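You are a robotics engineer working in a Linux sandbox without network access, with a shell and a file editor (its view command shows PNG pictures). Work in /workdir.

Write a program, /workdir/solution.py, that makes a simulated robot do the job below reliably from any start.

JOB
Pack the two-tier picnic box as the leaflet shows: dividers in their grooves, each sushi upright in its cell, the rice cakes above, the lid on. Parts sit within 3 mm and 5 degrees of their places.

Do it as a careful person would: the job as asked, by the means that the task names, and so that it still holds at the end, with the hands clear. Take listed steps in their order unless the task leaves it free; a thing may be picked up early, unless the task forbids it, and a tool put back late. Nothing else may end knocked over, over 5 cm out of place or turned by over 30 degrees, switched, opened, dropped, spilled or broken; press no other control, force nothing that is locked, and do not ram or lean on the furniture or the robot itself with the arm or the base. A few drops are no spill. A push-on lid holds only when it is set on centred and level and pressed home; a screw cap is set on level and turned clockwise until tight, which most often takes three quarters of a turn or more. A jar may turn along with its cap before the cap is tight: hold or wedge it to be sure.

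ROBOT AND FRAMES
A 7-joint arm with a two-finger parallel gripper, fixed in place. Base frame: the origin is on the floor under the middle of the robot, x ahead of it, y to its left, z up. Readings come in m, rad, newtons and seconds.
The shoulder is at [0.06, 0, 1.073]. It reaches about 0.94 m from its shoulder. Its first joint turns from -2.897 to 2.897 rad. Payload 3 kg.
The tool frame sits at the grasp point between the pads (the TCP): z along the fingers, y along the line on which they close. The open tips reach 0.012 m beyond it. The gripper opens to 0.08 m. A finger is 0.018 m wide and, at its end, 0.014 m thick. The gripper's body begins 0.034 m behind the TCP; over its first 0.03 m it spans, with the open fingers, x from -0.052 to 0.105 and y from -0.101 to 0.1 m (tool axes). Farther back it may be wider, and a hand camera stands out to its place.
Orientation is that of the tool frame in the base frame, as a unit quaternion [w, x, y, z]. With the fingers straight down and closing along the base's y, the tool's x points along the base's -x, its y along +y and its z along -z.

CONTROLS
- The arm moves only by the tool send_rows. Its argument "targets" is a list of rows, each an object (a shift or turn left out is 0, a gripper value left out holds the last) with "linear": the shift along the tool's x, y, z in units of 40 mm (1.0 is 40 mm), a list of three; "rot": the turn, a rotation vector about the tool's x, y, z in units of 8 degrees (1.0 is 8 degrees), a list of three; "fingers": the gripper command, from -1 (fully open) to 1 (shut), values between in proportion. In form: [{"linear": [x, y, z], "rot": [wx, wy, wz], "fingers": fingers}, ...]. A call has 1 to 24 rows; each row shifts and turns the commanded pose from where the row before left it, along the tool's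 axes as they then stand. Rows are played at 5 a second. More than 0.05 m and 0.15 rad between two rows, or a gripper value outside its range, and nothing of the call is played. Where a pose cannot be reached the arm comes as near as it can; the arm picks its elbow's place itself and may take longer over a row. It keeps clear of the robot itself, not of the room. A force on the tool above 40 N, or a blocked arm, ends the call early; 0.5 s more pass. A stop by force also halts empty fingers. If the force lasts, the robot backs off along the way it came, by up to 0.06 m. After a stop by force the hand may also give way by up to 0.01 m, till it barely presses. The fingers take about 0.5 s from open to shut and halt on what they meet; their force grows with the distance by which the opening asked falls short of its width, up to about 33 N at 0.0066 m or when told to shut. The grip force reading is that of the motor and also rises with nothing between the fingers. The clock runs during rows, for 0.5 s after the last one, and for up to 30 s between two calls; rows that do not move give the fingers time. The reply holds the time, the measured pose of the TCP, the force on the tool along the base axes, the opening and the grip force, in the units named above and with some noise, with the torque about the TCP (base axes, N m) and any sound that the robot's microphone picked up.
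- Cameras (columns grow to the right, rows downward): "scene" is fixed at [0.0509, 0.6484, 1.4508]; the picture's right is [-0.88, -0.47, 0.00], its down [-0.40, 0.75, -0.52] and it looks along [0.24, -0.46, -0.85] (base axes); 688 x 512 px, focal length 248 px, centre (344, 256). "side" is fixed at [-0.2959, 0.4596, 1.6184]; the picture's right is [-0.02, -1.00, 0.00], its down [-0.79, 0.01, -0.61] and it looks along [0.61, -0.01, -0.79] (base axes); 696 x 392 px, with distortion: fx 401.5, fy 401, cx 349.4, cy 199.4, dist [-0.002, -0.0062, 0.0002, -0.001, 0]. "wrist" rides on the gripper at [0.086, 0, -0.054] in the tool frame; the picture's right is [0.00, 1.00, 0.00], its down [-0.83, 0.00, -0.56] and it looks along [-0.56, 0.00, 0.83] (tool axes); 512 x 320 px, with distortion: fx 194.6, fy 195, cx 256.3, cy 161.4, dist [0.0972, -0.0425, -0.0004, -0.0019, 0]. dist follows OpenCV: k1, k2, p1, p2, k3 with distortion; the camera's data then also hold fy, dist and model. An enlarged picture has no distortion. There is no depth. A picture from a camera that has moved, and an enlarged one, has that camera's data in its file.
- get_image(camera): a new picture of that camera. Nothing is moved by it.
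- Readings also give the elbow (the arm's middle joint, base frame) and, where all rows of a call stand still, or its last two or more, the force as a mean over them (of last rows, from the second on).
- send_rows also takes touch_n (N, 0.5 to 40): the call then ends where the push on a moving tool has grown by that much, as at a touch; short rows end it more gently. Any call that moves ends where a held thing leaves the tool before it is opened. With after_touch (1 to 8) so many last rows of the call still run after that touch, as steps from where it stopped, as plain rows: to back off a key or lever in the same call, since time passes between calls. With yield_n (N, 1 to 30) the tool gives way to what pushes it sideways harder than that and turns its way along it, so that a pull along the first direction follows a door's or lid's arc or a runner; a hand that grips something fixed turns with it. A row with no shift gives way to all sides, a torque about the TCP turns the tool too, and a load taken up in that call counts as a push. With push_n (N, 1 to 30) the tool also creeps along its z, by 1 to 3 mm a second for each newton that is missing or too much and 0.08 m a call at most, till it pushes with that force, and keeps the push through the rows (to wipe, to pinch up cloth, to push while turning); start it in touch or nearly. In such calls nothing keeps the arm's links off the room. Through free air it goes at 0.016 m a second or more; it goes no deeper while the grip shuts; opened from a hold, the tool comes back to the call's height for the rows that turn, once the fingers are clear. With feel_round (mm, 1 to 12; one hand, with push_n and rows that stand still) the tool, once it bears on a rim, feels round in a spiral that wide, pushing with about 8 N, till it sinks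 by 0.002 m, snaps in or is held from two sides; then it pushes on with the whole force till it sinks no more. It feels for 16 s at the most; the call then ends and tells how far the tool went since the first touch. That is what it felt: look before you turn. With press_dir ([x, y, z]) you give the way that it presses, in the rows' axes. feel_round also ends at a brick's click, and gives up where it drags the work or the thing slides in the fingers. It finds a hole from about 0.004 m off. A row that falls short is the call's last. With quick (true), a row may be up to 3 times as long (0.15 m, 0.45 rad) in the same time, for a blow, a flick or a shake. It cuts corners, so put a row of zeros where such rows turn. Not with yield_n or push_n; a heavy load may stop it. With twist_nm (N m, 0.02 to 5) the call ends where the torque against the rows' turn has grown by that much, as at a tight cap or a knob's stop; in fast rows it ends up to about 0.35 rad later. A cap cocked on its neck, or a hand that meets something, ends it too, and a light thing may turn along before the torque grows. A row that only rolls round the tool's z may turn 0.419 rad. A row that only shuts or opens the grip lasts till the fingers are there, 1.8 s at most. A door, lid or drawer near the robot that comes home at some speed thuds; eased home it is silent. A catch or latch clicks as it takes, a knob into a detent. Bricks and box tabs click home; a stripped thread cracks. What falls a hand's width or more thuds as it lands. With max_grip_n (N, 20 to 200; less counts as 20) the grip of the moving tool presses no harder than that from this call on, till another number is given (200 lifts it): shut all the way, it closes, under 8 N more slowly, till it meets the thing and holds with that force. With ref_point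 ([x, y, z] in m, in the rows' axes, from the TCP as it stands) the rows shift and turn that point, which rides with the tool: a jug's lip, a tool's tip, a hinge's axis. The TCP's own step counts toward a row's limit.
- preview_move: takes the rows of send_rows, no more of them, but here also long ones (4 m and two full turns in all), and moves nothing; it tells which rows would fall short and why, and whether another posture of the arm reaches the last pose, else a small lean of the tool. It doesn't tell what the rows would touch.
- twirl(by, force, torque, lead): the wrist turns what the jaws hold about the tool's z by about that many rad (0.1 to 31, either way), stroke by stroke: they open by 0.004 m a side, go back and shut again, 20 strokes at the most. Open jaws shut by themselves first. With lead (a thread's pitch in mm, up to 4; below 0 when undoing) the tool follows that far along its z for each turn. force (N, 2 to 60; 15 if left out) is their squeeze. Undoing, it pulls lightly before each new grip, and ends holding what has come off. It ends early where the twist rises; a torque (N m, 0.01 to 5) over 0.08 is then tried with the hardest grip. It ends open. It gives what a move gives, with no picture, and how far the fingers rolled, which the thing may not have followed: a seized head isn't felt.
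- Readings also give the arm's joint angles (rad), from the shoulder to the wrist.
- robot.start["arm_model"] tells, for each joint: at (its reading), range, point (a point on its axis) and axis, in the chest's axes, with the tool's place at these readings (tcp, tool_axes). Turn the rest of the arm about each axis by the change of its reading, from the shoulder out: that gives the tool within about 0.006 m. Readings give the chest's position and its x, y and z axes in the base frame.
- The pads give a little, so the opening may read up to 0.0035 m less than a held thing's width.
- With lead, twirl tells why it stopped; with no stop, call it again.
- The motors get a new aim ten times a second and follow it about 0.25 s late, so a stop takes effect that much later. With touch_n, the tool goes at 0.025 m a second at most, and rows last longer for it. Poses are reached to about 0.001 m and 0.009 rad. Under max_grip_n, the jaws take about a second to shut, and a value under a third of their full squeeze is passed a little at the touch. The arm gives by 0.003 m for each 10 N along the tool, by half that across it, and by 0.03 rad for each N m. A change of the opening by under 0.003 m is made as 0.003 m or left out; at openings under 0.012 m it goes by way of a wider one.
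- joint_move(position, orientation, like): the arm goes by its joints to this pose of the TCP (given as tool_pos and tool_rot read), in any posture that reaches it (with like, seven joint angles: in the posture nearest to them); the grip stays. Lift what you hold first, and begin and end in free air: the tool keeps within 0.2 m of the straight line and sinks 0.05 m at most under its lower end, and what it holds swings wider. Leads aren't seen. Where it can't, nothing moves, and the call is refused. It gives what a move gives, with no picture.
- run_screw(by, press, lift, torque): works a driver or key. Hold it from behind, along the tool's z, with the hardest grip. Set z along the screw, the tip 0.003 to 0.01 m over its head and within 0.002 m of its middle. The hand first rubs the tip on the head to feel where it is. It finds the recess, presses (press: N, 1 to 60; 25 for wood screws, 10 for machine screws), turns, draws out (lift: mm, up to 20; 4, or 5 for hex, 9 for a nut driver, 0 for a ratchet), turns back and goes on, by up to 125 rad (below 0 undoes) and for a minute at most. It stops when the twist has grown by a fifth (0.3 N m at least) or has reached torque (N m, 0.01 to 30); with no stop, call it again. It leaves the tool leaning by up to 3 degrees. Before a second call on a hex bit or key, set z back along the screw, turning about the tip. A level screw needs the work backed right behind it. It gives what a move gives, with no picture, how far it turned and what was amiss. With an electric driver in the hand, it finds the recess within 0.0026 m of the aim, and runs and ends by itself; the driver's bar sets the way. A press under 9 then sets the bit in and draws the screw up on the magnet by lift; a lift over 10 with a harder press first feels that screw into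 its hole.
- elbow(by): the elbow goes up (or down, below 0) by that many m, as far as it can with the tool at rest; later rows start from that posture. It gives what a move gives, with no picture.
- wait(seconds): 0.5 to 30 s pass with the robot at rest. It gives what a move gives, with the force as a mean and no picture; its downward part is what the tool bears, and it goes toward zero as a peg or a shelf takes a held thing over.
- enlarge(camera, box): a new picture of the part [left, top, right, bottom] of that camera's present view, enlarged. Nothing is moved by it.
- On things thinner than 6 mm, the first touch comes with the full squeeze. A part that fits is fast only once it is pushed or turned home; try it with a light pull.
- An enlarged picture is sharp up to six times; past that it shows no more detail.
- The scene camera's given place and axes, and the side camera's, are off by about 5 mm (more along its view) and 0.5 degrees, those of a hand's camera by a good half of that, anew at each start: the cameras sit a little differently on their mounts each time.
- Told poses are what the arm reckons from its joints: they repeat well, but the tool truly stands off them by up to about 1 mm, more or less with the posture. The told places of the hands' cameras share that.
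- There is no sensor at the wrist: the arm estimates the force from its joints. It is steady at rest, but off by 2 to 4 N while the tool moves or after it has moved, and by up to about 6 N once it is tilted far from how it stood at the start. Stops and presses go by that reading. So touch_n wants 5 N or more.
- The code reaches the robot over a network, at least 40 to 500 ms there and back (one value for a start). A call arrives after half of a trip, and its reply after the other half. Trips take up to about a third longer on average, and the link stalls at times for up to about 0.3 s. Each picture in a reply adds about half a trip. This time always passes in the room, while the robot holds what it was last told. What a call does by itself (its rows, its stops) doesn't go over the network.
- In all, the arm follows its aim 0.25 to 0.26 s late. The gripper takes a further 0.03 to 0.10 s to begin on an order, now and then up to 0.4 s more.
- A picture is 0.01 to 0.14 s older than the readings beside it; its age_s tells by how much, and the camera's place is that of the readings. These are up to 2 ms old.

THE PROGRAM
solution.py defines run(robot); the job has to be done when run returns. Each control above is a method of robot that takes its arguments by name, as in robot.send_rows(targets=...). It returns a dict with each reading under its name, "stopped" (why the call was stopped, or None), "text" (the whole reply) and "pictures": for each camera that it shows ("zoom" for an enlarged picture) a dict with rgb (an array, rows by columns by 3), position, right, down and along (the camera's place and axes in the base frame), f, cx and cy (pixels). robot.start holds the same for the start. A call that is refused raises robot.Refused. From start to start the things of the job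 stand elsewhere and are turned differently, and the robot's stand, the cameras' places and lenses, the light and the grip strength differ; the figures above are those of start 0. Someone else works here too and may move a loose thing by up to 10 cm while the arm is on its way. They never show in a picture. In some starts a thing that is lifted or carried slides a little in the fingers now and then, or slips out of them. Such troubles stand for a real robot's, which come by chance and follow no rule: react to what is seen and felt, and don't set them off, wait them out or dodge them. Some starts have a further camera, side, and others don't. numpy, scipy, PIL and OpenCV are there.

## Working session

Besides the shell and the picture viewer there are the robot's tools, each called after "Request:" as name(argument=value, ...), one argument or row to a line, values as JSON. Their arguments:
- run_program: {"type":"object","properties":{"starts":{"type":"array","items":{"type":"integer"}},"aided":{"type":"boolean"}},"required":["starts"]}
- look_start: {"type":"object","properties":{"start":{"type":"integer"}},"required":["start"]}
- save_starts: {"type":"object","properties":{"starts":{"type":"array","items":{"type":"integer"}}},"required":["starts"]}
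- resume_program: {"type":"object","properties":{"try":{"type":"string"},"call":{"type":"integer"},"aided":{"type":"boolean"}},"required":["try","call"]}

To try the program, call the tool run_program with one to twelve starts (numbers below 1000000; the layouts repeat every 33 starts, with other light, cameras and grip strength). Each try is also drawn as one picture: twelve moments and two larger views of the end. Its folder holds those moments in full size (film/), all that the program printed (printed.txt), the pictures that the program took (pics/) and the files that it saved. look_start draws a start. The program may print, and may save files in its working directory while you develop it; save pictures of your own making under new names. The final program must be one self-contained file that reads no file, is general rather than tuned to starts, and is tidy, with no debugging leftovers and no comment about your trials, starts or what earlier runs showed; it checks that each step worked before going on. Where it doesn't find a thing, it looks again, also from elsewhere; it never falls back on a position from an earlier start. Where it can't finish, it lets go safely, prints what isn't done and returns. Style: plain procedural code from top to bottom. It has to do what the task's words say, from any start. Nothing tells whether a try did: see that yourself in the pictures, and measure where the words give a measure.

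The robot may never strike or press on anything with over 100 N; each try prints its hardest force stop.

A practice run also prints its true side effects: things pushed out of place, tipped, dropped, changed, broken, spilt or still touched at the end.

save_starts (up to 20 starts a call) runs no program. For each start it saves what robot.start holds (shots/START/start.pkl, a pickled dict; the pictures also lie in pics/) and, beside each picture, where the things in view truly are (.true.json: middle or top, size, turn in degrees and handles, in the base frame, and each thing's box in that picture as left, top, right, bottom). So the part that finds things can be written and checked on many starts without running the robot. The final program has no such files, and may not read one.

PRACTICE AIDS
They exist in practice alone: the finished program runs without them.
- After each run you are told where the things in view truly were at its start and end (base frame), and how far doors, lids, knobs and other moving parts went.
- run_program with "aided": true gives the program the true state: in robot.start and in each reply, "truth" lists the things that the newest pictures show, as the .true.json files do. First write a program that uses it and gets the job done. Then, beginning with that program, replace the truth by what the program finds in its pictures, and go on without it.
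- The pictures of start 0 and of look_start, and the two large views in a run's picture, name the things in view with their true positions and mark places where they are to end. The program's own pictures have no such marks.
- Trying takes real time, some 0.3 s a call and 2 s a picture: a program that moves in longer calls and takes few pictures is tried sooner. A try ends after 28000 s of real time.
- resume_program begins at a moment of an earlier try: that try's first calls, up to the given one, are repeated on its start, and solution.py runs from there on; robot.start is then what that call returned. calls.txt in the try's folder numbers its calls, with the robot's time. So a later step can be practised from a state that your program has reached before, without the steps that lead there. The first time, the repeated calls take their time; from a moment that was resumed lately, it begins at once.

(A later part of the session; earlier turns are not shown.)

View /workdir/runs/054_start1013/film.png

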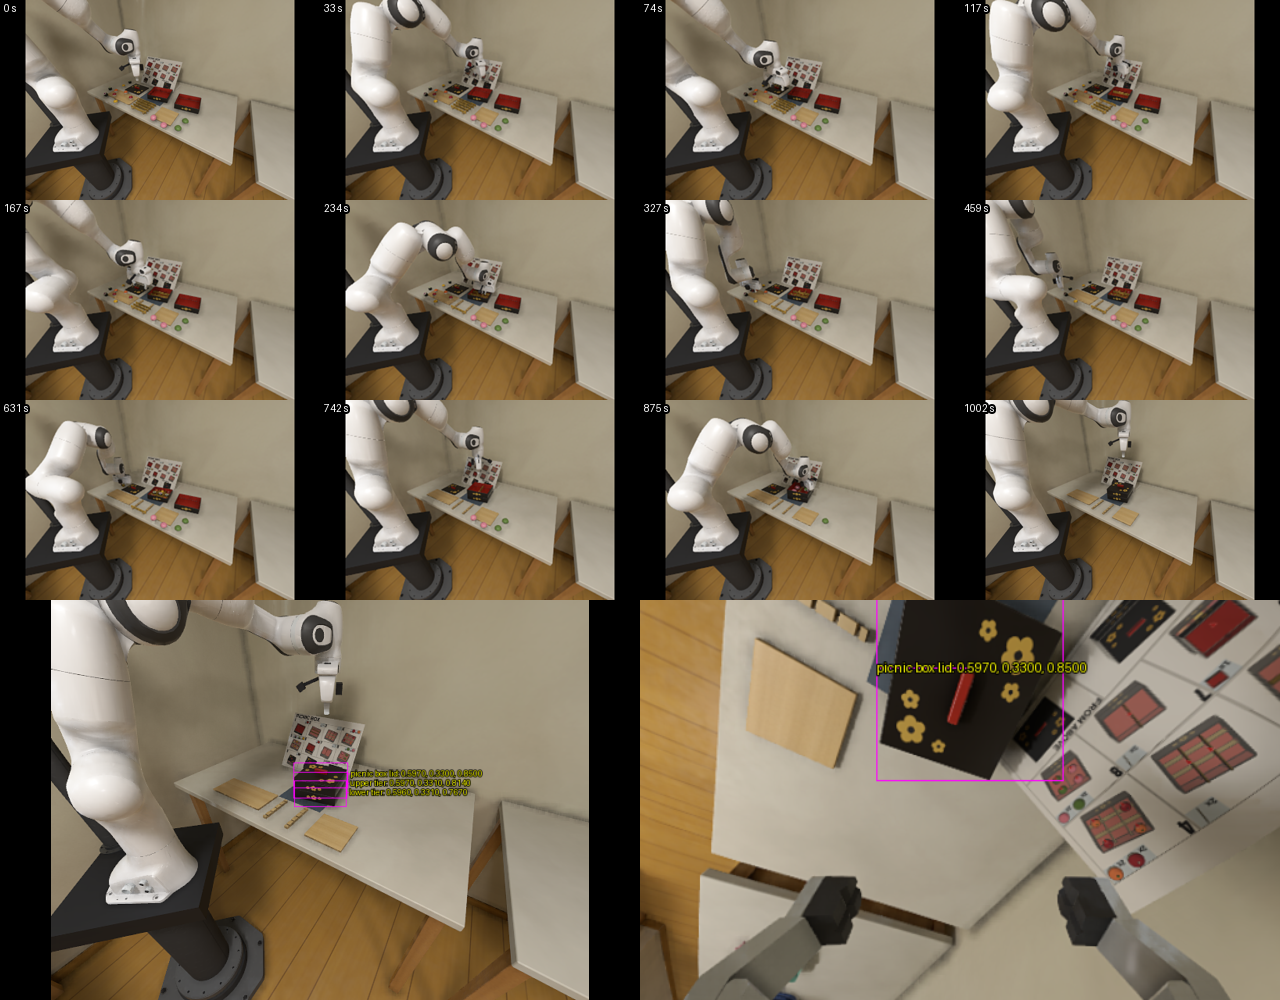

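View /workdir/tmp/m.png

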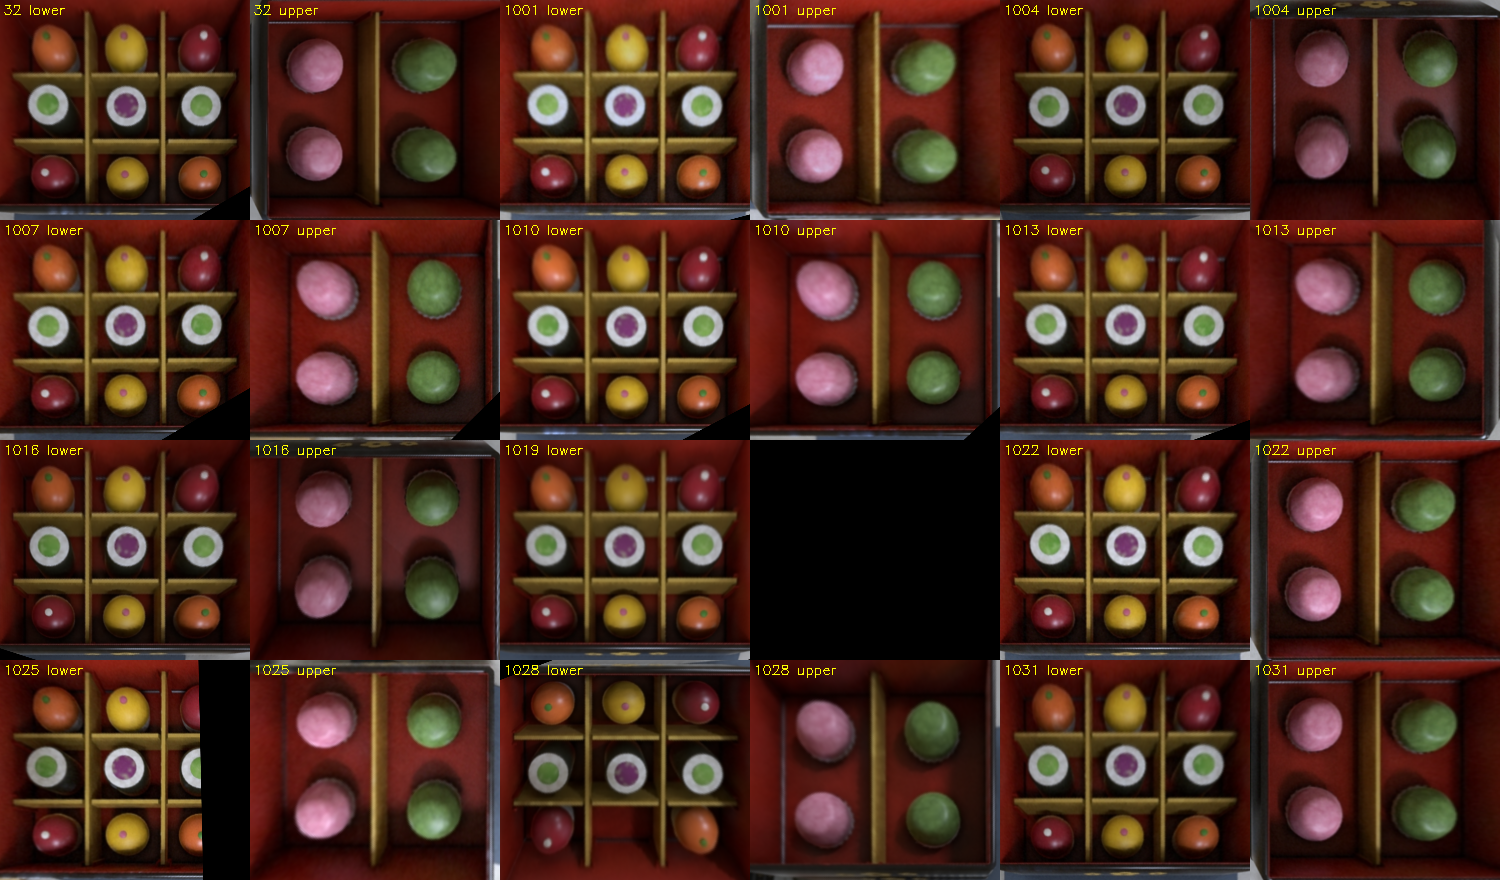

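```bash
cd /workdir && grep -n "^def " solution.py | head -200
```

```text
37:def turn(vector):
41:def turn_vector(matrix):
45:def spin(angle):
50:def unit(vector):
54:def length(vector):
58:def bearing(vector):
62:def wrap(angle, period=2 * np.pi):
66:def angle_between(a, b):
70:def shortest_turn(a, b):
75:def pose(position, rotation):
81:def apply(matrix, points):
85:def inverse(matrix):
89:def raised(matrix, height):
93:def nudged(matrix, change):
98:def hand(heading, lean=0.0):
105:def keep(reply):
113:def hand_boxes(opening):
127:def wrist_state(tools):
138:def within_reach(tool):
148:def line(start, end, step=0.045):
166:def finger_command(opening):
170:def follow(tools, opening=None, **options):
190:def miss(tool):
196:def settle(tool, near=0.5 * MM, square=0.5 * DEG, tries=3):
208:def set_opening(opening):
235:def balance(raws):
245:def told_pose(raw):
250:def develop(raw, gains, on_hand):
263:def mask_fingers(picture, tool):
268:def corners(low, high):
272:def camera(picture):
276:def project(picture, points, eye=None):
291:def rays(picture, spots):
297:def onto_level(picture, spots, height):
303:def cover(picture, points, mask, value):
309:def sample(image, spots):
313:def in_view(picture, points):
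317:def likeness(picture, colour):
341:def blobs(picture, mask, least=12):
348:def take(points=None):
364:def edge(start, end, colour, spacing=4 * MM):
372:def circle(radius, height, colour=None, count=40):
378:def rectangle(half, height, colour, spacing=4 * MM):
383:def silhouette(body, eye, colour, spacing=2 * MM):
397:def part(edges, chosen):
401:def trace(picture, points, tangents, colour, reach):
423:def pad_edges(picture):
434:def match_edges(picture, edges, place, reach):
445:def fit(pictures, edges, start, spread, reaches, pads=()):
492:def tier_edges(eye):
496:def spot_tiers(picture):
516:def grooves(picture, place):
544:def slab(half, low, high):
548:def bevelled(half, low, high, cut):
552:def petal_edges():
560:def lid_edges(eye):
567:def spot_lids(picture, foot):
585:def divider_body(kind):
591:def divider_model(kind):
595:def spot_rack(picture):
615:def yellow_at(picture, place, x, y, z):
621:def spot_dividers(picture, rack):
642:def notches(picture, place, kind):
650:def spot_leaflet(pictures):
711:def tint(kind, boxed):
716:def food_model(kind, boxed=False):
741:def packed_model(kind):
753:def squashed_model(kind, width):
759:def spot_food(picture):
799:def overlap(pictures, kind, place, boxed):
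823:def fit_food(kind, pictures, middle, boxed):
855:def ring_points(half, height, spacing):
859:def sheet_points(half, height, spacing):
864:def surface_points(kind):
886:def things(*kinds):
890:def loose(*kinds):
894:def base(thing):
898:def stack(thing):
903:def relocate(thing, place):
909:def extent(kind, margin=0.0):
913:def centre(thing):
917:def bottom(kind, place):
921:def tilt(place):
925:def carried():
930:def obstacles(*but):
935:def around(points, spot, close=0.07, far=0.26):
941:def box_distance(boxes, points):
949:def lowest(tool, boxes):
955:def clearance(tool, opening, points, floor=None, load=None):
969:def strain(tools, spare=5 * MM):
980:def best_tool(tools, extra, opening, points, ample, least, bound=np.inf, spare=5 * MM):
995:def lifted(tool, height, pull=0.0):
1001:def route(goal, opening):
1020:def unwind():
1029:def travel(goal, opening=None):
1049:def behind_box(point, eye):
1058:def viewpoint(point, distance, slant=32 * DEG, headings=None, earlier=(), but=()):
1085:def hull(kind, margin):
1092:def look(thing=None, margin=10 * MM):
1111:def model(kind):
1119:def facing(place, way):
1124:def over_box(point):
1129:def in_rack(point):
1135:def notice_box(picture):
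1151:def notice_food(picture):
1176:def notice(picture):
1181:def overviews():
1190:def look_round(found):
1200:def across(divider, spread=(0,)):
1205:def views_of(thing, distance, count=2, slant=32 * DEG, headings=None, margin=14 * MM):
1214:def begin(robot):
1236:def rough_fit(tier, pictures):
1242:def calibrate(tier):
1255:def survey():
1281:def find_dividers():
1313:def search(picture, thing):
1327:def examine(thing):
1352:def rim_in_sight(tier, tool):
1362:def refit(tier, pictures):
1370:def unmoved(tier):
1376:def track(tier, tool):
1400:def colour_at(colour, points):
1407:def free_spot(near):
1430:def food_patches(kind):
1447:def box_patches(box, counts, top, sides, weight=1):
1456:def skin(kind):
1471:def unexplained(picture, thing, colour=None):
1490:def evidence(picture, thing, colour, size):
1500:def locate(thing, pictures, point, reach):
1546:def turned_about_middle(kind, place, vector):
1551:def fit_freely(thing, pictures):
1571:def could_lie(thing, place):
1580:def measure(thing):
1603:def seek(thing):
1658:def grip_at(cost, point, contact, rotation, openings):
1663:def list_grips(kind):
1692:def odd_food_grips(thing):
1713:def odd_divider_grips():
1727:def likenesses(kind):
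1732:def target_place(target):
1736:def set_poses(kind, target, grip):
1749:def hindrances(thing, target):
1755:def surroundings(thing):
1766:def plan(thing, target):
1784:def backed(tool, distance):
1788:def rise(height):
1792:def drop_held():
1800:def check_grip():
1823:def match_end(tier):
1836:def square_up():
1844:def squeezing():
1855:def close_softly(grip):
1867:def light_touch(tool):
1872:def reach_in(thing, tool):
1882:def hold(thing, grip):
1900:def pick(thing, place, grip, pictures):
1915:def set_pose(target):
1924:def let_go():
1933:def hover(target):
1953:def set_down(target):
1986:def carry(thing, target, pictures):
1998:def stances(grip):
2003:def put_away():
2020:def easiest_grip(thing, grips, places):
2032:def drag_pose(thing, top, shift):
2042:def drag(thing, top, shift, depth):
2059:def nudge(thing, distance):
2085:def roll_over(thing):
2108:def restage(thing, pictures):
2123:def lid_halves(lid):
2128:def handle_in_reach(lid):
2134:def fetch_lid(lid):
2141:def tip_over_handle(lid):
2157:def push_upright(thing, lid):
2181:def right_divider(thing):
2218:def lay_flat(lid):
2254:def step_target(step):
2260:def open_steps():
2264:def choose(kind):
2276:def grooves_in_reach(place, but=()):
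2288:def nearer_places(tier):
2307:def bring_near(tier):
2322:def inspect(thing, target):
2342:def adjust(thing, target):
2370:def landed(thing):
2395:def recover(thing):
2419:def pack(step):
2437:def advance():
2453:def give_up():
2460:def work():
2475:def run(robot):
```

```bash
cd /workdir && sed -n 1,420p solution.py
```

```text
"""Packs the two-tier picnic box in the order of its leaflet, guided by the wrist camera."""
from dataclasses import dataclass
from itertools import combinations, islice, product
from types import SimpleNamespace

import cv2
import numpy as np
from scipy.ndimage import binary_closing, gaussian_filter, gaussian_filter1d, label, map_coordinates, minimum_filter1d
from scipy.signal import find_peaks
from scipy.spatial.transform import Rotation

MM = 0.001
DEG = np.pi / 180
UP = np.array([0.0, 0.0, 1.0])

# The arm and the hand.
DOWN = np.diag([-1.0, 1.0, -1.0])
WRIST_BACK, WRIST_ASIDE, WRIST_RADIUS = 0.207, 0.088, 0.068
WRIST_NEAR, WRIST_FAR = 0.225, 0.711
TWIST_MIN, TWIST_MAX = -102 * DEG, 192 * DEG
FULL_OPENING = 0.08

# What is known of the robot and the table at present.
now = SimpleNamespace()


class Trouble(Exception):
    """A step has not worked."""


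class Stuck(Exception):
    """The job cannot be finished."""


# ---------------------------------------------------------------- geometry

def turn(vector):
    return Rotation.from_rotvec(vector).as_matrix()


def turn_vector(matrix):
    return Rotation.from_matrix(matrix).as_rotvec()


def spin(angle):
    c, s = np.cos(angle), np.sin(angle)
    return np.array([[c, -s, 0.0], [s, c, 0.0], [0.0, 0.0, 1.0]])


def unit(vector):
    return vector / np.maximum(np.linalg.norm(vector, axis=-1, keepdims=True), 1e-12)


def length(vector):
    return float(np.linalg.norm(vector))


def bearing(vector):
    return float(np.arctan2(vector[1], vector[0]))


def wrap(angle, period=2 * np.pi):
    return (angle + period / 2) % period - period / 2


def angle_between(a, b):
    return float(np.arctan2(length(np.cross(a, b)), np.dot(a, b)))


def shortest_turn(a, b):
    """The turn vector that takes the direction a to the direction b."""
    return unit(np.cross(a, b) + [1e-12, 0, 0]) * angle_between(a, b)


def pose(position, rotation):
    matrix = np.eye(4)
    matrix[:3, :3], matrix[:3, 3] = rotation, position
    return matrix


def apply(matrix, points):
    return np.asarray(points, float) @ matrix[:3, :3].T + matrix[:3, 3]


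def inverse(matrix):
    return pose(-matrix[:3, :3].T @ matrix[:3, 3], matrix[:3, :3].T)


def raised(matrix, height):
    return pose(matrix[:3, 3] + height * UP, matrix[:3, :3])


def nudged(matrix, change):
    """A pose shifted and turned along its own axes by six numbers."""
    return matrix @ pose(change[:3], turn(change[3:6]))


def hand(heading, lean=0.0):
    """Fingers down, the camera looking toward heading; a lean points the fingers that way too."""
    return spin(heading) @ DOWN @ turn([0.0, -lean, 0.0])


# ---------------------------------------------------------------- moving the arm

def keep(reply):
    """Note the readings of a reply and return why its call was stopped, if it was."""
    w, x, y, z = reply['tool_rot']
    now.tool = pose(reply['tool_pos'], Rotation.from_quat([x, y, z, w]).as_matrix())
    now.opening, now.squeeze, now.joints = reply['opening'], reply['gripper_force'], reply['joint angles']
    return reply['stopped']


def hand_boxes(opening):
    """The hand as boxes (low and high corner), mirrored in the tool's y; the first four are a finger."""
    gap = opening / 2 / MM
    return np.array([
        [[-9, gap, -6], [9, gap + 14, 12]],
        [[-10.5, gap, -13], [10.5, gap + 17.5, -6]],
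        [[-10.5, gap, -18], [10.5, gap + 21, -13]],
        [[-10.5, gap, -34], [10.5, gap + 24.5, -18]],
        [[-32, -102, -105], [32, 102, -34]],
        [[-53, -18, -100], [0, 18, -48]],
        [[0, -17, -80], [106, 17, -35]],
        [[-50, -50, -270], [50, 50, -100]]]) * MM


def wrist_state(tools):
    """For tool poses: the wrist's distance from the shoulder, the hand's twist, and the wrist's place."""
    x, z = tools[..., :3, 0], tools[..., :3, 2]
    out = tools[..., :3, 3] - WRIST_BACK * z - now.shoulder
    aside = unit(out - z * np.sum(out * z, -1, keepdims=True))
    twist = np.arctan2(np.sum(np.cross(aside, x) * z, -1), -np.sum(aside * x, -1))
    middle = (TWIST_MIN + TWIST_MAX) / 2
    wrist = out - WRIST_ASIDE * aside
    return np.linalg.norm(wrist, axis=-1), middle + wrap(twist - middle), now.shoulder + wrist


def within_reach(tool):
    """The pose, moved toward or away from the robot as far as the arm needs."""
    tool = tool.copy()
    for _ in range(4):
        distance = wrist_state(tool)[0]
        excess = distance - np.clip(distance, WRIST_NEAR, WRIST_FAR)
        tool[:2, 3] -= 1.05 * excess * unit((tool[:3, 3] - now.shoulder)[:2])
    return tool


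def line(start, end, step=0.045):
    """Poses from start to end, a row apart; the hand turns the way that its last joint allows."""
    tilts, headings = [], []
    for tool in (start, end):
        tilts.append(shortest_turn(-UP, tool[:3, 2]))
        heading = bearing(-turn(-tilts[-1]) @ tool[:3, 0])
        nearly = bearing(tool[:3, 3] - now.shoulder) + wrist_state(tool)[1]
        headings.append(nearly + wrap(heading - nearly))
    swing = abs(headings[1] - headings[0]) + length(tilts[1] - tilts[0])
    count = max(1, int(np.ceil(max(length(end[:3, 3] - start[:3, 3]) / step, swing / 0.14))))
    shares = np.arange(1, count + 1) / count
    if count > 1:
        shares = np.r_[0.4 / count, 0.4 / count + shares * (1 - 0.8 / count), 1.0]
    return [pose(start[:3, 3] + s * (end[:3, 3] - start[:3, 3]),
                 turn(tilts[0] + s * (tilts[1] - tilts[0]))
                 @ hand(headings[0] + s * (headings[1] - headings[0]))) for s in shares]


def finger_command(opening):
    return float(np.clip(1 - 2 * opening / FULL_OPENING, -1, 1))


def follow(tools, opening=None, **options):
    """Send the tool through these poses. Returns why it stopped early, or None."""
    rows, last = [], now.tool
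    for tool in tools:
        change = inverse(last) @ tool
        shift, swing = change[:3, 3], turn_vector(change[:3, :3])
        parts = max(1, int(np.ceil(max(length(shift) / 0.049, length(swing) / 0.148))))
        for done in range(parts):
            along = turn(-swing * done / parts) @ shift / parts
            rows.append({'linear': (along / 0.04).tolist(), 'rot': (swing / parts / (8 * DEG)).tolist()})
        last = tool
    if opening is not None:
        rows[0]['fingers'] = finger_command(opening)
    for first in range(0, len(rows), 24):
        stopped = keep(now.robot.send_rows(targets=rows[first:first + 24], **options))
        if stopped:
            return stopped
    return None


def miss(tool):
    """How far the tool is from a pose, in m and in rad."""
    change = inverse(now.tool) @ tool
    return length(change[:3, 3]), length(turn_vector(change[:3, :3]))


def settle(tool, near=0.5 * MM, square=0.5 * DEG, tries=3):
    """Correct what the joints' friction leaves of a move."""
    for _ in range(tries):
        distance, angle = miss(tool)
        if distance < near and angle < square:
            break
        stopped = follow(line(now.tool, tool, 0.02))
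        if stopped:
            return stopped
    return None


def set_opening(opening):
    return keep(now.robot.send_rows(targets=[{'fingers': finger_command(opening)}]))


# ---------------------------------------------------------------- pictures

# Ranges of hue (degrees, with the width of their soft ends), saturation and brightness; the table is
# a neutral grey of brightness 1.
COLOURS = {
    'red': ((-4, 13, 5), (0.5, 2), (0.1, 9)),
    'tuna': ((-28, 13, 6), (0.42, 2), (0.1, 9)),
    'crimson': ((-30, 3, 6), (0.42, 2), (0.1, 9)),
    'salmon': ((12, 28, 6), (0.48, 2), (0.25, 9)),
    'egg': ((38.5, 62, 7), (0.57, 2), (0.25, 9)),
    'gold': ((39, 62, 6), (0.34, 2), (0.12, 9)),
    'wood': ((22, 62, 5), (0.22, 2), (0.15, 9)),
    'board': ((28, 45, 5), (0.22, 0.57), (0.15, 9)),
    'pink': ((-112, -1, 8), (0.13, 0.56), (0.25, 9)),
    'green': ((66, 140, 12), (0.2, 2), (0.2, 9)),
    'plum': ((-80, -20, 10), (0.24, 2), (0.15, 1.2)),
    'white': ((-200, 400, 1), (-1, 0.22), (0.5, 9)),
    'rice': ((-200, 400, 1), (-1, 0.3), (0.4, 9)),
    'wrap': ((-200, 400, 1), (-1, 0.6), (-1, 0.5)),
    'black': ((-200, 400, 1), (-1, 0.6), (-1, 0.33)),
}


def balance(raws):
    """Gains that turn the pale table in these pictures into a grey of brightness 1."""
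    colours = np.vstack([raw['rgb'][::3, ::3].reshape(-1, 3) for raw in raws]).astype(float)
    most, least = colours.max(1), colours.min(1)
    pale = colours[(most > 60) & (most < 245) & (most - least < 0.36 * most)]
    if len(pale) < 100:
        return np.full(3, 1 / 130)
    return 1 / (np.median(pale / pale.mean(1, keepdims=True), 0) * np.median(pale.mean(1)))


def told_pose(raw):
    axes = np.column_stack([raw['right'], raw['down'], raw['along']])
    return pose(raw['position'], Rotation.from_matrix(axes).as_matrix())


def develop(raw, gains, on_hand):
    rgb = cv2.GaussianBlur((raw['rgb'] * gains).astype(np.float32), (0, 0), 0.7)
    picture = SimpleNamespace(
        rgb=rgb, hsv=cv2.cvtColor(rgb, cv2.COLOR_RGB2HSV), on_hand=on_hand,
        told=now.tool @ now.mount if on_hand else told_pose(raw),
        focal=np.array([raw['f'], raw.get('fy', raw['f'])]), centre=np.array([raw['cx'], raw['cy']]) - 0.5,
        dist=np.array(raw.get('dist', np.zeros(5)), float), size=np.array(rgb.shape[1::-1]),
        tool=now.tool, opening=now.opening, open_view=np.ones(rgb.shape[:2], np.uint8), maps={})
    if on_hand:
        mask_fingers(picture, now.tool)
    return picture


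def mask_fingers(picture, tool):
    for side, (low, high) in product((1, -1), hand_boxes(now.opening)[:4]):
        cover(picture, apply(tool, corners(low, high) * [1, side, 1]), picture.open_view, 0)


def corners(low, high):
    return np.array([[x, y, z] for x in (low[0], high[0]) for y in (low[1], high[1]) for z in (low[2], high[2])])


def camera(picture):
    return picture.told @ now.correction if picture.on_hand else picture.told


def project(picture, points, eye=None):
    """Pixel places and depths of points."""
    local = apply(inverse(camera(picture) if eye is None else eye), points)
    depth = np.maximum(local[..., 2], 1e-3)
    x, y = local[..., 0] / depth, local[..., 1] / depth
    k1, k2, p1, p2, k3 = picture.dist
    r2 = np.minimum(x * x + y * y, 2.6)
    gain = 1 + r2 * (k1 + r2 * (k2 + r2 * k3))
    if p1 or p2:
        x, y = np.clip(x, -3, 3), np.clip(y, -3, 3)
    flat = np.stack([x * gain + 2 * p1 * x * y + p2 * (r2 + 2 * x * x),
                     y * gain + 2 * p2 * x * y + p1 * (r2 + 2 * y * y)], -1)
    return flat * picture.focal + picture.centre, depth


def rays(picture, spots):
    flat = (np.asarray(spots, float).reshape(-1, 1, 2) - picture.centre) / picture.focal
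    flat = cv2.undistortPoints(flat, np.eye(3), picture.dist).reshape(-1, 2)
    return unit(np.c_[flat, np.ones(len(flat))] @ camera(picture)[:3, :3].T)


def onto_level(picture, spots, height):
    """Where the rays through these pixels meet a level plane."""
    origin, ways = camera(picture)[:3, 3], rays(picture, spots)
    return origin + ways * (height - origin[2]) / np.minimum(ways[:, 2:], -0.05)


def cover(picture, points, mask, value):
    """Paint the convex outline of some points into a mask."""
    spots = np.clip(project(picture, points)[0], -4000, 4000)
    cv2.fillConvexPoly(mask, cv2.convexHull(np.round(spots).astype(np.int32)), value)


def sample(image, spots):
    return map_coordinates(image, [spots[..., 1], spots[..., 0]], order=1)


def in_view(picture, points):
    return sample(picture.open_view, project(picture, points)[0]) > 0


def likeness(picture, colour):
    """A map, from 0 to 1, of how well each pixel matches a colour."""
    if colour not in picture.maps:
        if colour == 'redness':
            value = 1.5 * (picture.rgb[..., 0] - picture.rgb[..., 1])
        elif colour == 'yellowness':
            value = 3 * (picture.rgb[..., 1] - picture.rgb[..., 2])
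        elif colour == 'blueness':
            value = 5 * (picture.rgb[..., 2] - picture.rgb[..., 1]) / (picture.rgb[..., 0] + 0.15)
        elif colour == 'paleness':
            value = np.log((picture.rgb[..., 1] + picture.rgb[..., 2] + 0.04) / (picture.rgb[..., 0] + 0.1))
        elif colour == 'darkness':
            value = -0.8 * np.log(picture.hsv[..., 2] + 0.2)
        else:
            hue, saturation, brightness = COLOURS[colour]
            value = 1.0
            for channel, (low, high, soft) in (((picture.hsv[..., 0] + 120) % 360 - 120, hue),
                                               (picture.hsv[..., 1], (*saturation, 0.14)),
                                               (picture.hsv[..., 2], (*brightness, 0.12))):
                value = value * np.clip(np.minimum(channel - low, high - channel) / soft + 0.5, 0, 1)
        picture.maps[colour] = value.astype(np.float32)
    return picture.maps[colour]


def blobs(picture, mask, least=12):
    """Outlines of the patches of a mask, each with whether it is wholly in view."""
    clear = cv2.erode(picture.open_view, np.ones((3, 3), np.uint8), borderValue=0)
    found = cv2.findContours(mask.astype(np.uint8) & picture.open_view, cv2.RETR_EXTERNAL, cv2.CHAIN_APPROX_NONE)[0]
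    return [(c[:, 0], clear[c[:, 0, 1], c[:, 0, 0]].all()) for c in found if cv2.contourArea(c) >= least]


def take(points=None):
    """A wrist picture; with points, enlarged to show just them."""
    box = None
    if points is not None:
        spots = project(now.lens, points, now.tool @ now.mount @ now.correction)[0]
        low, high = np.maximum(spots.min(0), 0), np.minimum(spots.max(0), now.lens.size)
        half = now.lens.size * max(np.max((high - low) / now.lens.size), 1 / 6) / 2
        if np.all(high > low) and half[0] < 0.43 * now.lens.size[0]:
            middle = np.clip((low + high) / 2, half, now.lens.size - half)
            box = np.r_[middle - half, middle + half].astype(int).tolist()
    reply = now.robot.enlarge(camera='wrist', box=box) if box else now.robot.get_image(camera='wrist')
    return develop(reply['pictures']['zoom' if box else 'wrist'], now.gains, True)


# ---------------------------------------------------------------- fitting models to edges

def edge(start, end, colour, spacing=4 * MM):
    """A straight model edge; seen from the camera, the colour lies to its left."""
    start, end = np.asarray(start, float), np.asarray(end, float)
    count = max(2, round(length(end - start) / spacing))
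    shares = (np.arange(count)[:, None] + 0.5) / count
    return start + shares * (end - start), np.tile(unit(end - start), (count, 1)), colour


def circle(radius, height, colour=None, count=40):
    angles = np.arange(count) * 2 * np.pi / count
    c, s = np.cos(angles), np.sin(angles)
    return np.c_[radius * c, radius * s, np.full(count, height)], np.c_[-s, c, 0 * c], colour


def rectangle(half, height, colour, spacing=4 * MM):
    ring = [[half[0] * x, half[1] * y, height] for x, y in ((1, -1), (1, 1), (-1, 1), (-1, -1))]
    return [edge(ring[i - 1], ring[i], colour, spacing) for i in range(4)]


def silhouette(body, eye, colour, spacing=2 * MM):
    """The outline of a convex body, given by points, as seen from the eye."""
    view = turn(shortest_turn(body.mean(0) - eye, UP))
    local = (body - eye) @ view.T
    flat = (local[:, :2] / np.maximum(local[:, 2:], 1e-3)).astype(np.float32)
    ring = body[cv2.convexHull(flat, clockwise=True, returnPoints=False)[:, 0]]
    ring = np.vstack([ring, ring[:1]])
    walked = np.r_[0, np.cumsum(np.linalg.norm(np.diff(ring, axis=0), axis=1))]
    stops = np.arange(spacing / 2, walked[-1], spacing)
    behind, points, ahead = (np.column_stack([np.interp(stops + step, walked, axis) for axis in ring.T])
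                             for step in (-0.2 * MM, 0, 0.2 * MM))
    return points, unit(ahead - behind), colour


def part(edges, chosen):
    return edges[0][chosen], edges[1][chosen], edges[2]


def trace(picture, points, tangents, colour, reach):
    """Search across model edges for where a colour begins.

    Returns the places found, the unit normals, which of them count, and which could be seen at all."""
    spots, depth = project(picture, points)
    along = unit(project(picture, points + 0.2 * MM * tangents)[0] - spots)
    inward = along[:, ::-1] * [1, -1]
    width = np.clip(reach * picture.focal[0] / np.median(depth), 2, 70)
    steps = np.arange(-np.ceil(width) - 3, np.ceil(width) + 3.1, 0.5)
    grid = (spots[:, None, None] + steps[None, :, None, None] * inward[:, None, None]
            + np.array([-1.5, 0, 1.5])[None, None, :, None] * along[:, None, None])
    profile = sample(likeness(picture, colour), grid).mean(2)
    shown = minimum_filter1d(sample(picture.open_view, grid[:, :, 1]), 11, axis=1) > 0
    slope = (gaussian_filter1d(profile, 2.0, axis=1, order=1) * shown)[:, 4:-4]
    before, peak, after, steps = slope[:, :-2], slope[:, 1:-1], slope[:, 2:], steps[5:-5]
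    merit = peak * (peak >= np.maximum(before, after)) * (1 - 0.4 * (steps / width) ** 2)
    best = np.arange(len(points)), merit.argmax(1)
    offset = steps + 0.25 * (before - after) / np.minimum(before - 2 * peak + after, -1e-9)
    good, visible = merit[best] > 0.016, shown[:, len(shown[0]) // 2]
    return spots + np.where(good, offset[best], 0)[:, None] * inward, inward, good & visible, visible
```

```bash
cd /workdir && sed -n 420,515p solution.py; sed -n 690,760p solution.py; sed -n 2235,2483p solution.py
```

```text
    return spots + np.where(good, offset[best], 0)[:, None] * inward, inward, good & visible, visible


def pad_edges(picture):
    """The outline of the dark finger pads, in the base frame."""
    gap, edges = picture.opening / 2 / MM, []
    for side in (1, -1):
        left, right = sorted([side * (gap + 2), side * (gap + 8)])
        flank = [[8.45, side * (gap + 9.55), -4], [8.45, side * (gap + 9.55), 7]][::side]
        for ends in ([[8.45, right, 9.65], [8.45, left, 9.65]], [[-8.45, left, -5.6], [-8.45, right, -5.6]], flank):
            edges.append(edge(*apply(picture.tool, np.array(ends) * MM), 'darkness', 0.25 * MM))
    return edges


def match_edges(picture, edges, place, reach):
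    """Trace a model's edges. Returns the matches, and how many points could be seen at all."""
    matches, possible = [], 0
    for colour in {colour for points, _, colour in edges if len(points)}:
        points, tangents = (np.vstack([e[i] for e in edges if e[2] == colour]) for i in (0, 1))
        found, inward, good, visible = trace(picture, apply(place, points), tangents @ place[:3, :3].T, colour, reach)
        matches.append((picture, points[good], found[good], inward[good]))
        possible += visible.sum()
    return matches, possible


def fit(pictures, edges, start, spread, reaches, pads=()):
    """Move a model from a starting pose till its edges lie on those in the pictures.

    edges(eye) lists the edges as seen from a place in the model's own frame; spread says how far each
    of the pose's six numbers may stray. With pictures of the finger pads, the camera's seat on the hand
    is fitted too. Returns the pose and the share of the edges that match."""
    spread = np.maximum(np.r_[spread, [4 * MM] * 3 + [0.6 * DEG] * 3 if pads else []], 1e-7)
    change, correction, share = np.zeros(len(spread)), now.correction, 0.0

    def errors(change):
        place, parts = nudged(start, change), []
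        for picture, points, found, inward in matches:
            eye = picture.told @ nudged(correction, change[6:]) if pads else None
            fixed = any(picture is other for other in pads)
            spots, depth = project(picture, points if fixed else apply(place, points), eye)
            parts.append(np.sum((spots - found) * inward, 1) * depth / picture.focal[0])
        return np.concatenate(parts)

    for reach in reaches:
        place = nudged(start, change)
        traced = [match_edges(picture, edges(apply(inverse(place), camera(picture)[:3, 3])), place, reach)
                  for picture in pictures]
        traced += [match_edges(picture, pad_edges(picture), np.eye(4), min(reach, 5 * MM)) for picture in pads]
        matches = [match for found, _ in traced for match in found]
        if sum(len(match[1]) for match in matches) < 8:
            return place, 0.0
        for _ in range(3):
            error = errors(change)
            slopes = np.column_stack([(errors(change + 1e-5 * step) - error) / 1e-5 for step in np.eye(len(change))])
            weights = 1 / (1 + (error / max(reach / 4, 0.3 * MM)) ** 2) / MM ** 2
            change = change - np.linalg.solve(slopes.T @ (weights[:, None] * slopes) + np.diag(spread ** -2),
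                                              slopes.T @ (weights * error) + change / spread ** 2)
        if pads:
            now.correction = nudged(correction, change[6:])
        share = np.sum(np.abs(errors(change)) < max(reaches[-1] / 2, 0.7 * MM)) / sum(count for _, count in traced)
    return nudged(start, change), share


# ---------------------------------------------------------------- the tiers

TIER_HALF, TIER_INNER_HALF = np.array([95, 83]) * MM, np.array([90, 78]) * MM
TIER_RED_HALF = np.array([90.7, 78.95]) * MM
TIER_HEIGHT, TIER_RED_TOP, TIER_FLOOR, TIER_PITCH = 50 * MM, 49.5 * MM, 8 * MM, 47 * MM
RIB_TOP, LONG_GROOVE, SHORT_GROOVE = 32 * MM, 26 * MM, 30 * MM
LEVEL = np.array([30 * MM, 30 * MM, 30 * MM, 0, 0, 20 * DEG])


def tier_edges(eye):
    return rectangle(TIER_RED_HALF, TIER_RED_TOP, 'redness')


def spot_tiers(picture):
    """Rough poses of open tiers: red level rectangles, their distance told by their size."""
    origin, places = camera(picture)[:3, 3], []
    mask = cv2.morphologyEx((likeness(picture, 'red') > 0.5).astype(np.uint8), cv2.MORPH_OPEN, np.ones((3, 3)))
    for outline, _ in blobs(picture, mask, 300):
        flat = (onto_level(picture, outline, origin[2] - 1) - origin)[:, :2].astype(np.float32)
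        middle, sides, angle = cv2.minAreaRect(flat)
        scale = np.sqrt(4 * TIER_RED_HALF.prod() / (sides[0] * sides[1]))
        filled = cv2.contourArea(flat) / (sides[0] * sides[1])
        if filled > 0.85 and 1.04 < max(sides) / min(sides) < 1.28 and scale < 1.1:
            foot = origin + scale * np.r_[middle, -1] - TIER_RED_TOP * UP
            place = pose(foot, spin(angle * DEG + (sides[1] > sides[0]) * np.pi / 2))
            reaches = np.array([8, 4, 2]) * MM * max(1, scale / 0.3)
            place, share = fit([picture], tier_edges, place, LEVEL, reaches)
            walls = [match_edges(picture, [wall], place, reaches[-1])[0][0][1] for wall in tier_edges(None)]
            if share > 0.7 and min(map(len, walls)) > 11:
                places.append(place)
    return places


    'tuna': ('tuna', 15.5 * MM, 'dome'), 'salmon': ('salmon', 15.5 * MM, 'dome'), 'egg': ('egg', 15.5 * MM, 'dome'),
    'cucumber': ('green', 8.5 * MM, 'roll'), 'plum': ('plum', 9.2 * MM, 'roll'),
    'pink': ('pink', 20 * MM, 'cake'), 'green': ('green', 20 * MM, 'cake'),
}

# Each shape: its profile as (height, radius) in mm, and the height at which its colour begins.
SHAPES = {
    'dome': ([(0, 10), (4.2, 15.4), (11, 16.3), (13.6, 16.7), (16, 17), (19.5, 16), (22.5, 14.1), (25.3, 10.9),
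              (27.2, 7.2), (28.2, 3)], 13.6),
    'roll': ([(0, 16), (1, 17), (26.6, 17), (27.6, 16)], 27.6),
    'cake': ([(0, 16), (6, 20), (13, 22.3), (16.7, 21.2), (26.8, 14.5), (29.2, 9.3), (30, 1)], 13),
}
ROLL_RICE = 15.4 * MM

# What tells the topping of a dome, and the garnish on it, from the inside of the box.
DOME_COLOURS = {'tuna': ('blueness', 'paleness'), 'salmon': ('yellowness', 'paleness'),
                'egg': ('yellowness', 'blueness')}
FOOD_MIDDLE = 14 * MM * UP
BODIES = {shape: np.vstack([circle(r * MM, z * MM)[0] for z, r in profile]) for shape, (profile, _) in SHAPES.items()}


def tint(kind, boxed):
    """The colour that tells a piece of food from the table, or from the red box."""
    return 'crimson' if boxed and kind == 'tuna' else FOOD[kind][0]


def food_model(kind, boxed=False):
    """The edges of a piece of food; against the dark box, those of its white part too."""
    colour, (_, radius, shape) = tint(kind, boxed), FOOD[kind]
    profile, waist = np.array(SHAPES[shape][0]) * MM, SHAPES[shape][1] * MM

    def edges(eye):
        outline = silhouette(BODIES[shape], eye, 'darkness' if shape == 'roll' else colour)
        heights, above, below = outline[0][:, 2], unit(eye - profile[-1, 0] * UP)[2], -unit(eye)[2]
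        if shape == 'roll':
            face = [circle(radius, waist, colour), circle(ROLL_RICE, waist, 'white')] if above > 0.2 else []
            wrapper = ((heights > 3 * MM) | (above < 0.4)) & ((heights < waist - 3 * MM) | (above < 0))
            return face + [part(outline, wrapper)]
        belt = circle(np.interp(waist, *profile.T), waist, colour, 50)
        shown = np.sum(unit(belt[0] * [1, 1, 0]) * unit(eye - belt[0]), 1) > 0.08
        found = [part(outline, heights > waist + 0.3 * MM), part(belt, shown)]
        if shape == 'dome' and above > 0.3 or shape == 'cake' and below > 0.2:
            points, tangents, _ = circle(*profile[-1 if shape == 'dome' else 0, ::-1], count=20)
            found.append((points, -tangents, colour))
        if boxed:
            found.append(part((*outline[:2], 'paleness'), heights < waist - MM))
        return found

    return edges


def packed_model(kind):
    """The model of an upright piece of food as it shows against the red tier and its golden dividers."""
    colour, radius, shape = FOOD[kind]
    top, dot = np.array(SHAPES[shape][0][-1]) * MM
    if shape == 'roll':
        return lambda eye: [circle(radius, top, colour), circle(ROLL_RICE, top, 'white')]
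    if shape == 'cake':
        return lambda eye: [silhouette(BODIES[shape], eye, 'paleness', 1.5 * MM)]
    flesh, garnish = DOME_COLOURS[kind]
    return lambda eye: [silhouette(BODIES[shape], eye, flesh, 5 * MM), circle(dot, top, garnish, 30)]


def squashed_model(kind, width):
    """The model of a piece of food that is squeezed to this width along its y axis."""
    scale, edges = np.array([1, min(1, width / np.ptp(BODIES[FOOD[kind][2]][:, 1])), 1]), food_model(kind)
    return lambda eye: [(points * scale, unit(ways * scale), colour) for points, ways, colour in edges(eye / scale)]


def spot_food(picture):
    """Round patches of the foods' colours and sizes, as (kind, rough middle, merit)."""
PATIENCE = 40

# The leaflet's steps: what goes in which tier, where (mm; x to the right, y to the back) and how turned.
STEPS = [
    ('long', 'lower', 0, 26, 8, 0), ('long', 'lower', 0, -26, 8, 0),
    ('short', 'lower', -30, 0, 8, 90), ('short', 'lower', 30, 0, 8, 90),
    ('tuna', 'lower', -60, -52, 8, 0), ('tuna', 'lower', 60, 52, 8, 0),
    ('salmon', 'lower', -60, 52, 8, 0), ('salmon', 'lower', 60, -52, 8, 0),
    ('plum', 'lower', 0, 0, 8, 0),
    ('cucumber', 'lower', -60, 0, 8, 0), ('cucumber', 'lower', 60, 0, 8, 0),
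    ('egg', 'lower', 0, 52, 8, 0), ('egg', 'lower', 0, -52, 8, 0),
    ('upper', 'lower', 0, 0, 47, 0),
    ('plain', 'upper', 0, 0, 8, 90),
    ('pink', 'upper', -45, 37, 8, 0), ('pink', 'upper', -45, -37, 8, 0),
    ('green', 'upper', 45, 37, 8, 0), ('green', 'upper', 45, -37, 8, 0),
    ('lid', 'upper', 0, 0, 47, 0),
]


def step_target(step):
    kind, tier, x, y, z, angle = step
    level = DIVIDER_TOP if kind in FOOD and tier == 'lower' else 0.0
    return Target(things(tier)[0], pose(np.array([x, y, z]) * MM, spin(angle * DEG)), level)


def open_steps():
    return [step for step in STEPS if step not in now.packed or not now.packed[step].checked]


def choose(kind):
    """The loose thing of this kind that is nearest to the robot."""
    if not loose(kind) and kind in DIVIDER_LENGTH:
        find_dividers()
    look_round(lambda: loose(kind))
    if not loose(kind):
        if kind not in DIVIDER_LENGTH:
            now.things.append(Thing(kind, pose(now.outline.mean(0), np.eye(3)), astray=True))
        raise Trouble(f'no {kind} piece is to be seen')
    return min(loose(kind), key=lambda thing: length(centre(thing) - now.shoulder))


def grooves_in_reach(place, but=()):
    """Whether the dividers that are left could be set into the lower tier if it stood so."""
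    tier, known = things('lower')[0], now.things
    old, now.things = tier.place, [thing for thing in known if thing not in but]
    relocate(tier, place)
    reached = all(plan(loose(step[0])[0], step_target(step))[0] < 3.5 for step in STEPS[:4]
                  if step not in now.packed and loose(step[0]))
    now.things = known
    relocate(tier, old)
    return reached


def nearer_places(tier):
    """Places at which the lower tier's grooves are in reach, the easiest first, as (cost, pose, food in the way)."""
    toward, box, options = unit((now.shoulder - centre(tier)) * [1, 1, 0]), extent('lower')[None], []
    fixed = around(obstacles(*stack(tier), *things(*FOOD)), centre(tier), 0.25, 0.25)
    ways = np.r_[-60:61:20, 90:271:45] * DEG
    for shift, way, angle in product(np.arange(0, 100, 7.5) * MM, ways, range(-25, 26, 5)):
        place = pose(tier.place[:3, 3] + shift * spin(way) @ toward, spin(angle * DEG) @ tier.place[:3, :3])
        food = [thing for thing in loose(*FOOD) if box_distance(box, apply(inverse(place), [centre(thing)])) < 28 * MM]
        cost = abs(shift - 0.03) / 0.045 + 0.3 * abs(wrap(way)) + abs(angle) / 60 + len(food) + 5 * (shift > 0.046)
        options.append((cost, place, food))
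    for cost, place, food in sorted(options, key=lambda option: option[0]):
        if box_distance(box, apply(inverse(place), fixed)) > 9 * MM and all(
                grooves_in_reach(pose(place[:3, 3] - spare * toward, place[:3, :3]), food) for spare in (6 * MM, 0)):
            ring = apply(place, ring_points(TIER_HALF + 5 * MM, 8 * MM, 4 * MM))
            for thing in food:
                ring = ring[np.linalg.norm(ring - centre(thing), axis=1) > 0.03]
            yield cost + 60 * max(0, colour_at('wood', ring).mean() - 0.02), place, food


def bring_near(tier):
    """Shift the lower tier a little if its grooves are out of reach, clearing food out of the way."""
    options = [] if grooves_in_reach(tier.place) else list(islice(nearer_places(tier), 50))
    if not options:
        return
    _, place, food = min(options, key=lambda option: option[0])
    for thing in food:
        restage(thing, examine(thing))
        if thing.astray:
            raise Trouble(f'the {thing.kind} piece is in the way')
    pictures = examine(tier)
    carry(tier, Target(None, raised(place, (tier.place - place)[2, 3])), pictures)
    examine(tier)


def inspect(thing, target):
    """Measure a thing that has been set in its place. Returns whether it shows as it should."""
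    host, pictures = target.host, []
    headings = across(thing, (-30, 0, 30)) if thing.kind in DIVIDER_LENGTH else None
    for _ in range(1 if thing.kind in FOOD else 2):
        travel(viewpoint(centre(thing), 0.17 if thing.kind in FOOD else 0.25, 15 * DEG,
                         headings, pictures, [thing]), FULL_OPENING)
        pictures.append(look(host))
    if thing.kind not in (*TIERS, 'lid') and not refit(host, pictures):
        return False
    start, edges, spread = thing.place, model(thing.kind), [3 * MM] * 3 + [2 * DEG] * 3
    if thing.kind in FOOD:
        pictures, start = [look(thing, 14 * MM)], pose(start[:3, 3], np.eye(3))
        edges, spread = packed_model(thing.kind), [10 * MM, 10 * MM, 0, 0, 0, 0]
    thing.place, share = fit(pictures, edges, start, spread, np.r_[10 * MM, FINE])
    if thing.kind in DOME_COLOURS and share > 0.5:
        return tilt(fit(pictures, edges, thing.place, [10 * MM, 10 * MM, 0, 25 * DEG, 25 * DEG, 0], FINE)[0]) < 11 * DEG
    return share > 0.5


def adjust(thing, target):
    """Check a thing in its place, and slide or press it home if it is a little off."""
    for attempt in range(5 if thing.kind in FOOD else 3):
        if not inspect(thing, target):
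            break
        goal, box = target_place(target), corners(*extent(thing.kind))
        shift = (goal - thing.place)[:3, 3] * [1, 1, 0]
        proud = np.max((apply(thing.place, box) - apply(goal, box))[:, 2])
        top = extent(thing.kind)[1] * UP
        if thing.kind in FOOD:
            thing.checked = length(shift) < (1.7 * MM if attempt < 3 else 2.6 * MM)
        else:
            allowed = (2.1 + 0.4 * attempt) * MM if thing.kind in BOX else GROOVE_DOUBT
            thing.checked = max(length(shift), proud) < allowed
        if thing.checked:
            thing.place = thing.place if thing.kind in FOOD else goal
            return
        if thing.kind in TIERS:
            axis = np.argmax(np.abs(shift @ thing.place[:3, :2]))
            top[axis] = TIER_RED_HALF[axis] * np.sign((now.shoulder - centre(thing)) @ thing.place[:3, axis])
        gain, depth = (1.2, 3.6 + 0.2 * attempt) if thing.kind in FOOD else (thing.kind in BOX, 3)
        drag(thing, apply(thing.place, top), gain * shift, depth * MM)
        thing.place = goal
    now.packed = {step: other for step, other in now.packed.items() if other is not thing}
    thing.host, thing.astray = None, True
    raise Trouble(f'the {thing.kind} piece does not sit right')


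def landed(thing):
    """Count a fallen thing as packed if it has come to lie in or, for food, near its place."""
    due, box, seen = open_steps()[0], corners(*extent(thing.kind)), thing.place
    for step in STEPS:
        if step[:2] == (thing.kind, due[1]) and step not in now.packed:
            target = step_target(step)
            goal = target_place(target)
            if thing.kind in FOOD:
                near = length(centre(thing) - apply(goal, FOOD_MIDDLE)) < 20 * MM
                if near:
                    thing.place = pose([*centre(thing)[:2], goal[2, 3]], np.eye(3))
                    near = tilt(seen) < (75 if thing.kind in DOME_COLOURS else 15) * DEG and inspect(thing, target)
                    thing.place = thing.place if near else seen
            else:
                near = np.abs(apply(facing(seen, goal[:3, 1]), box) - apply(goal, box)).max() < (
                    2 * MM if thing.kind in BOX else GROOVE_DOUBT)
                if near:
                    relocate(thing, goal)
            if near:
                thing.host, thing.astray, thing.checked = target.host, False, thing.kind not in FOOD
                now.packed[step] = thing
                return True
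    return False


def recover(thing):
    """Find a thing that has gone astray, and take the next step toward having it stand as usual."""
    last, pictures = centre(thing), seek(thing)
    placed = landed(thing)
    close = min(length((point - centre(things('lower')[0]))[:2]) for point in (last, centre(thing))) < 0.17
    if close and (thing.kind in FOOD or not placed):
        for (kind, tier, *_), other in now.packed.items():
            other.checked &= kind not in FOOD or tier == 'lower' and things('upper')[0].host is not None
    if placed:
        return
    if thing.kind in DIVIDER_LENGTH:
        right_divider(thing)
    elif thing.kind in FOOD and (over_box(centre(thing)) or tilt(thing.place) > 35 * DEG):
        restage(thing, pictures)
    elif thing.kind in FOOD:
        thing.astray = False
    elif thing.host is not None or tilt(thing.place) < 2 * DEG and thing.place[2, 3] < now.table + 12 * MM:
        level = pose(thing.place[:3, 3], spin(bearing(thing.place[:3, 0])))
        relocate(thing, fit(pictures, model(thing.kind), level, LEVEL, FINE)[0])
        thing.astray = False
    else:
        carry(thing, Target(None, thing.home), pictures)


def pack(step):
    """Do one step of the leaflet, or check it anew."""
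    target = step_target(step)
    if step not in now.packed:
        if step[0] in ('long', 'short'):
            bring_near(target.host)
        if step[0] == 'lid':
            examine(target.host)
        thing = choose(step[0])
        pictures = examine(thing)
        bearable = 11 if thing.home is None else 1000
        if thing.kind in FOOD and (tilt(thing.place) > 35 * DEG or plan(thing, target)[0] > bearable):
            return restage(thing, pictures)
        carry(thing, target, pictures)
        now.packed[step] = thing
    adjust(now.packed[step], target)


def advance():
    """Do what is due: free the hand, see to what has gone astray, or go on with the leaflet."""
    strays = [thing for thing in now.things if thing.astray]
    if now.outline is None:
        survey()
    elif now.held is not None:
        put_away()
    elif strays:
        recover(max(strays, key=lambda thing: centre(thing)[2]))
    elif STEPS[-1] not in now.packed and any(lid.host for lid in things('lid')):
        lid = things('lid')[0]
        carry(lid, Target(None, lid.home), examine(lid))
    else:
        pack(open_steps()[0])


def give_up():
    """Lower what is still held till it touches down, and let go."""
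    if now.held is not None:
        follow(line(now.tool, raised(now.tool, now.table - now.tool[2, 3]), 0.005), touch_n=8)
        let_go()


def work():
    """Advance, whatever goes wrong on the way, for as long as headway is made."""
    tries = most = 0
    while open_steps():
        try:
            advance()
        except (Trouble, now.robot.Refused) as trouble:
            print(f'Trying again: {trouble}.')
            tries += 1
        done = len(STEPS) - len(open_steps())
        tries, most = (0, done) if done > most else (tries + 1, most)
        if tries > PATIENCE:
            raise Stuck('no headway is made')


def run(robot):
    now.packed, now.outline, now.held = {}, None, None
    try:
        begin(robot)
        work()
    except Stuck as reason:
        print(f'Stopped: {reason}. Not done: {", ".join(step[0] for step in open_steps())}.')
        give_up()
    rise(0.08)
```

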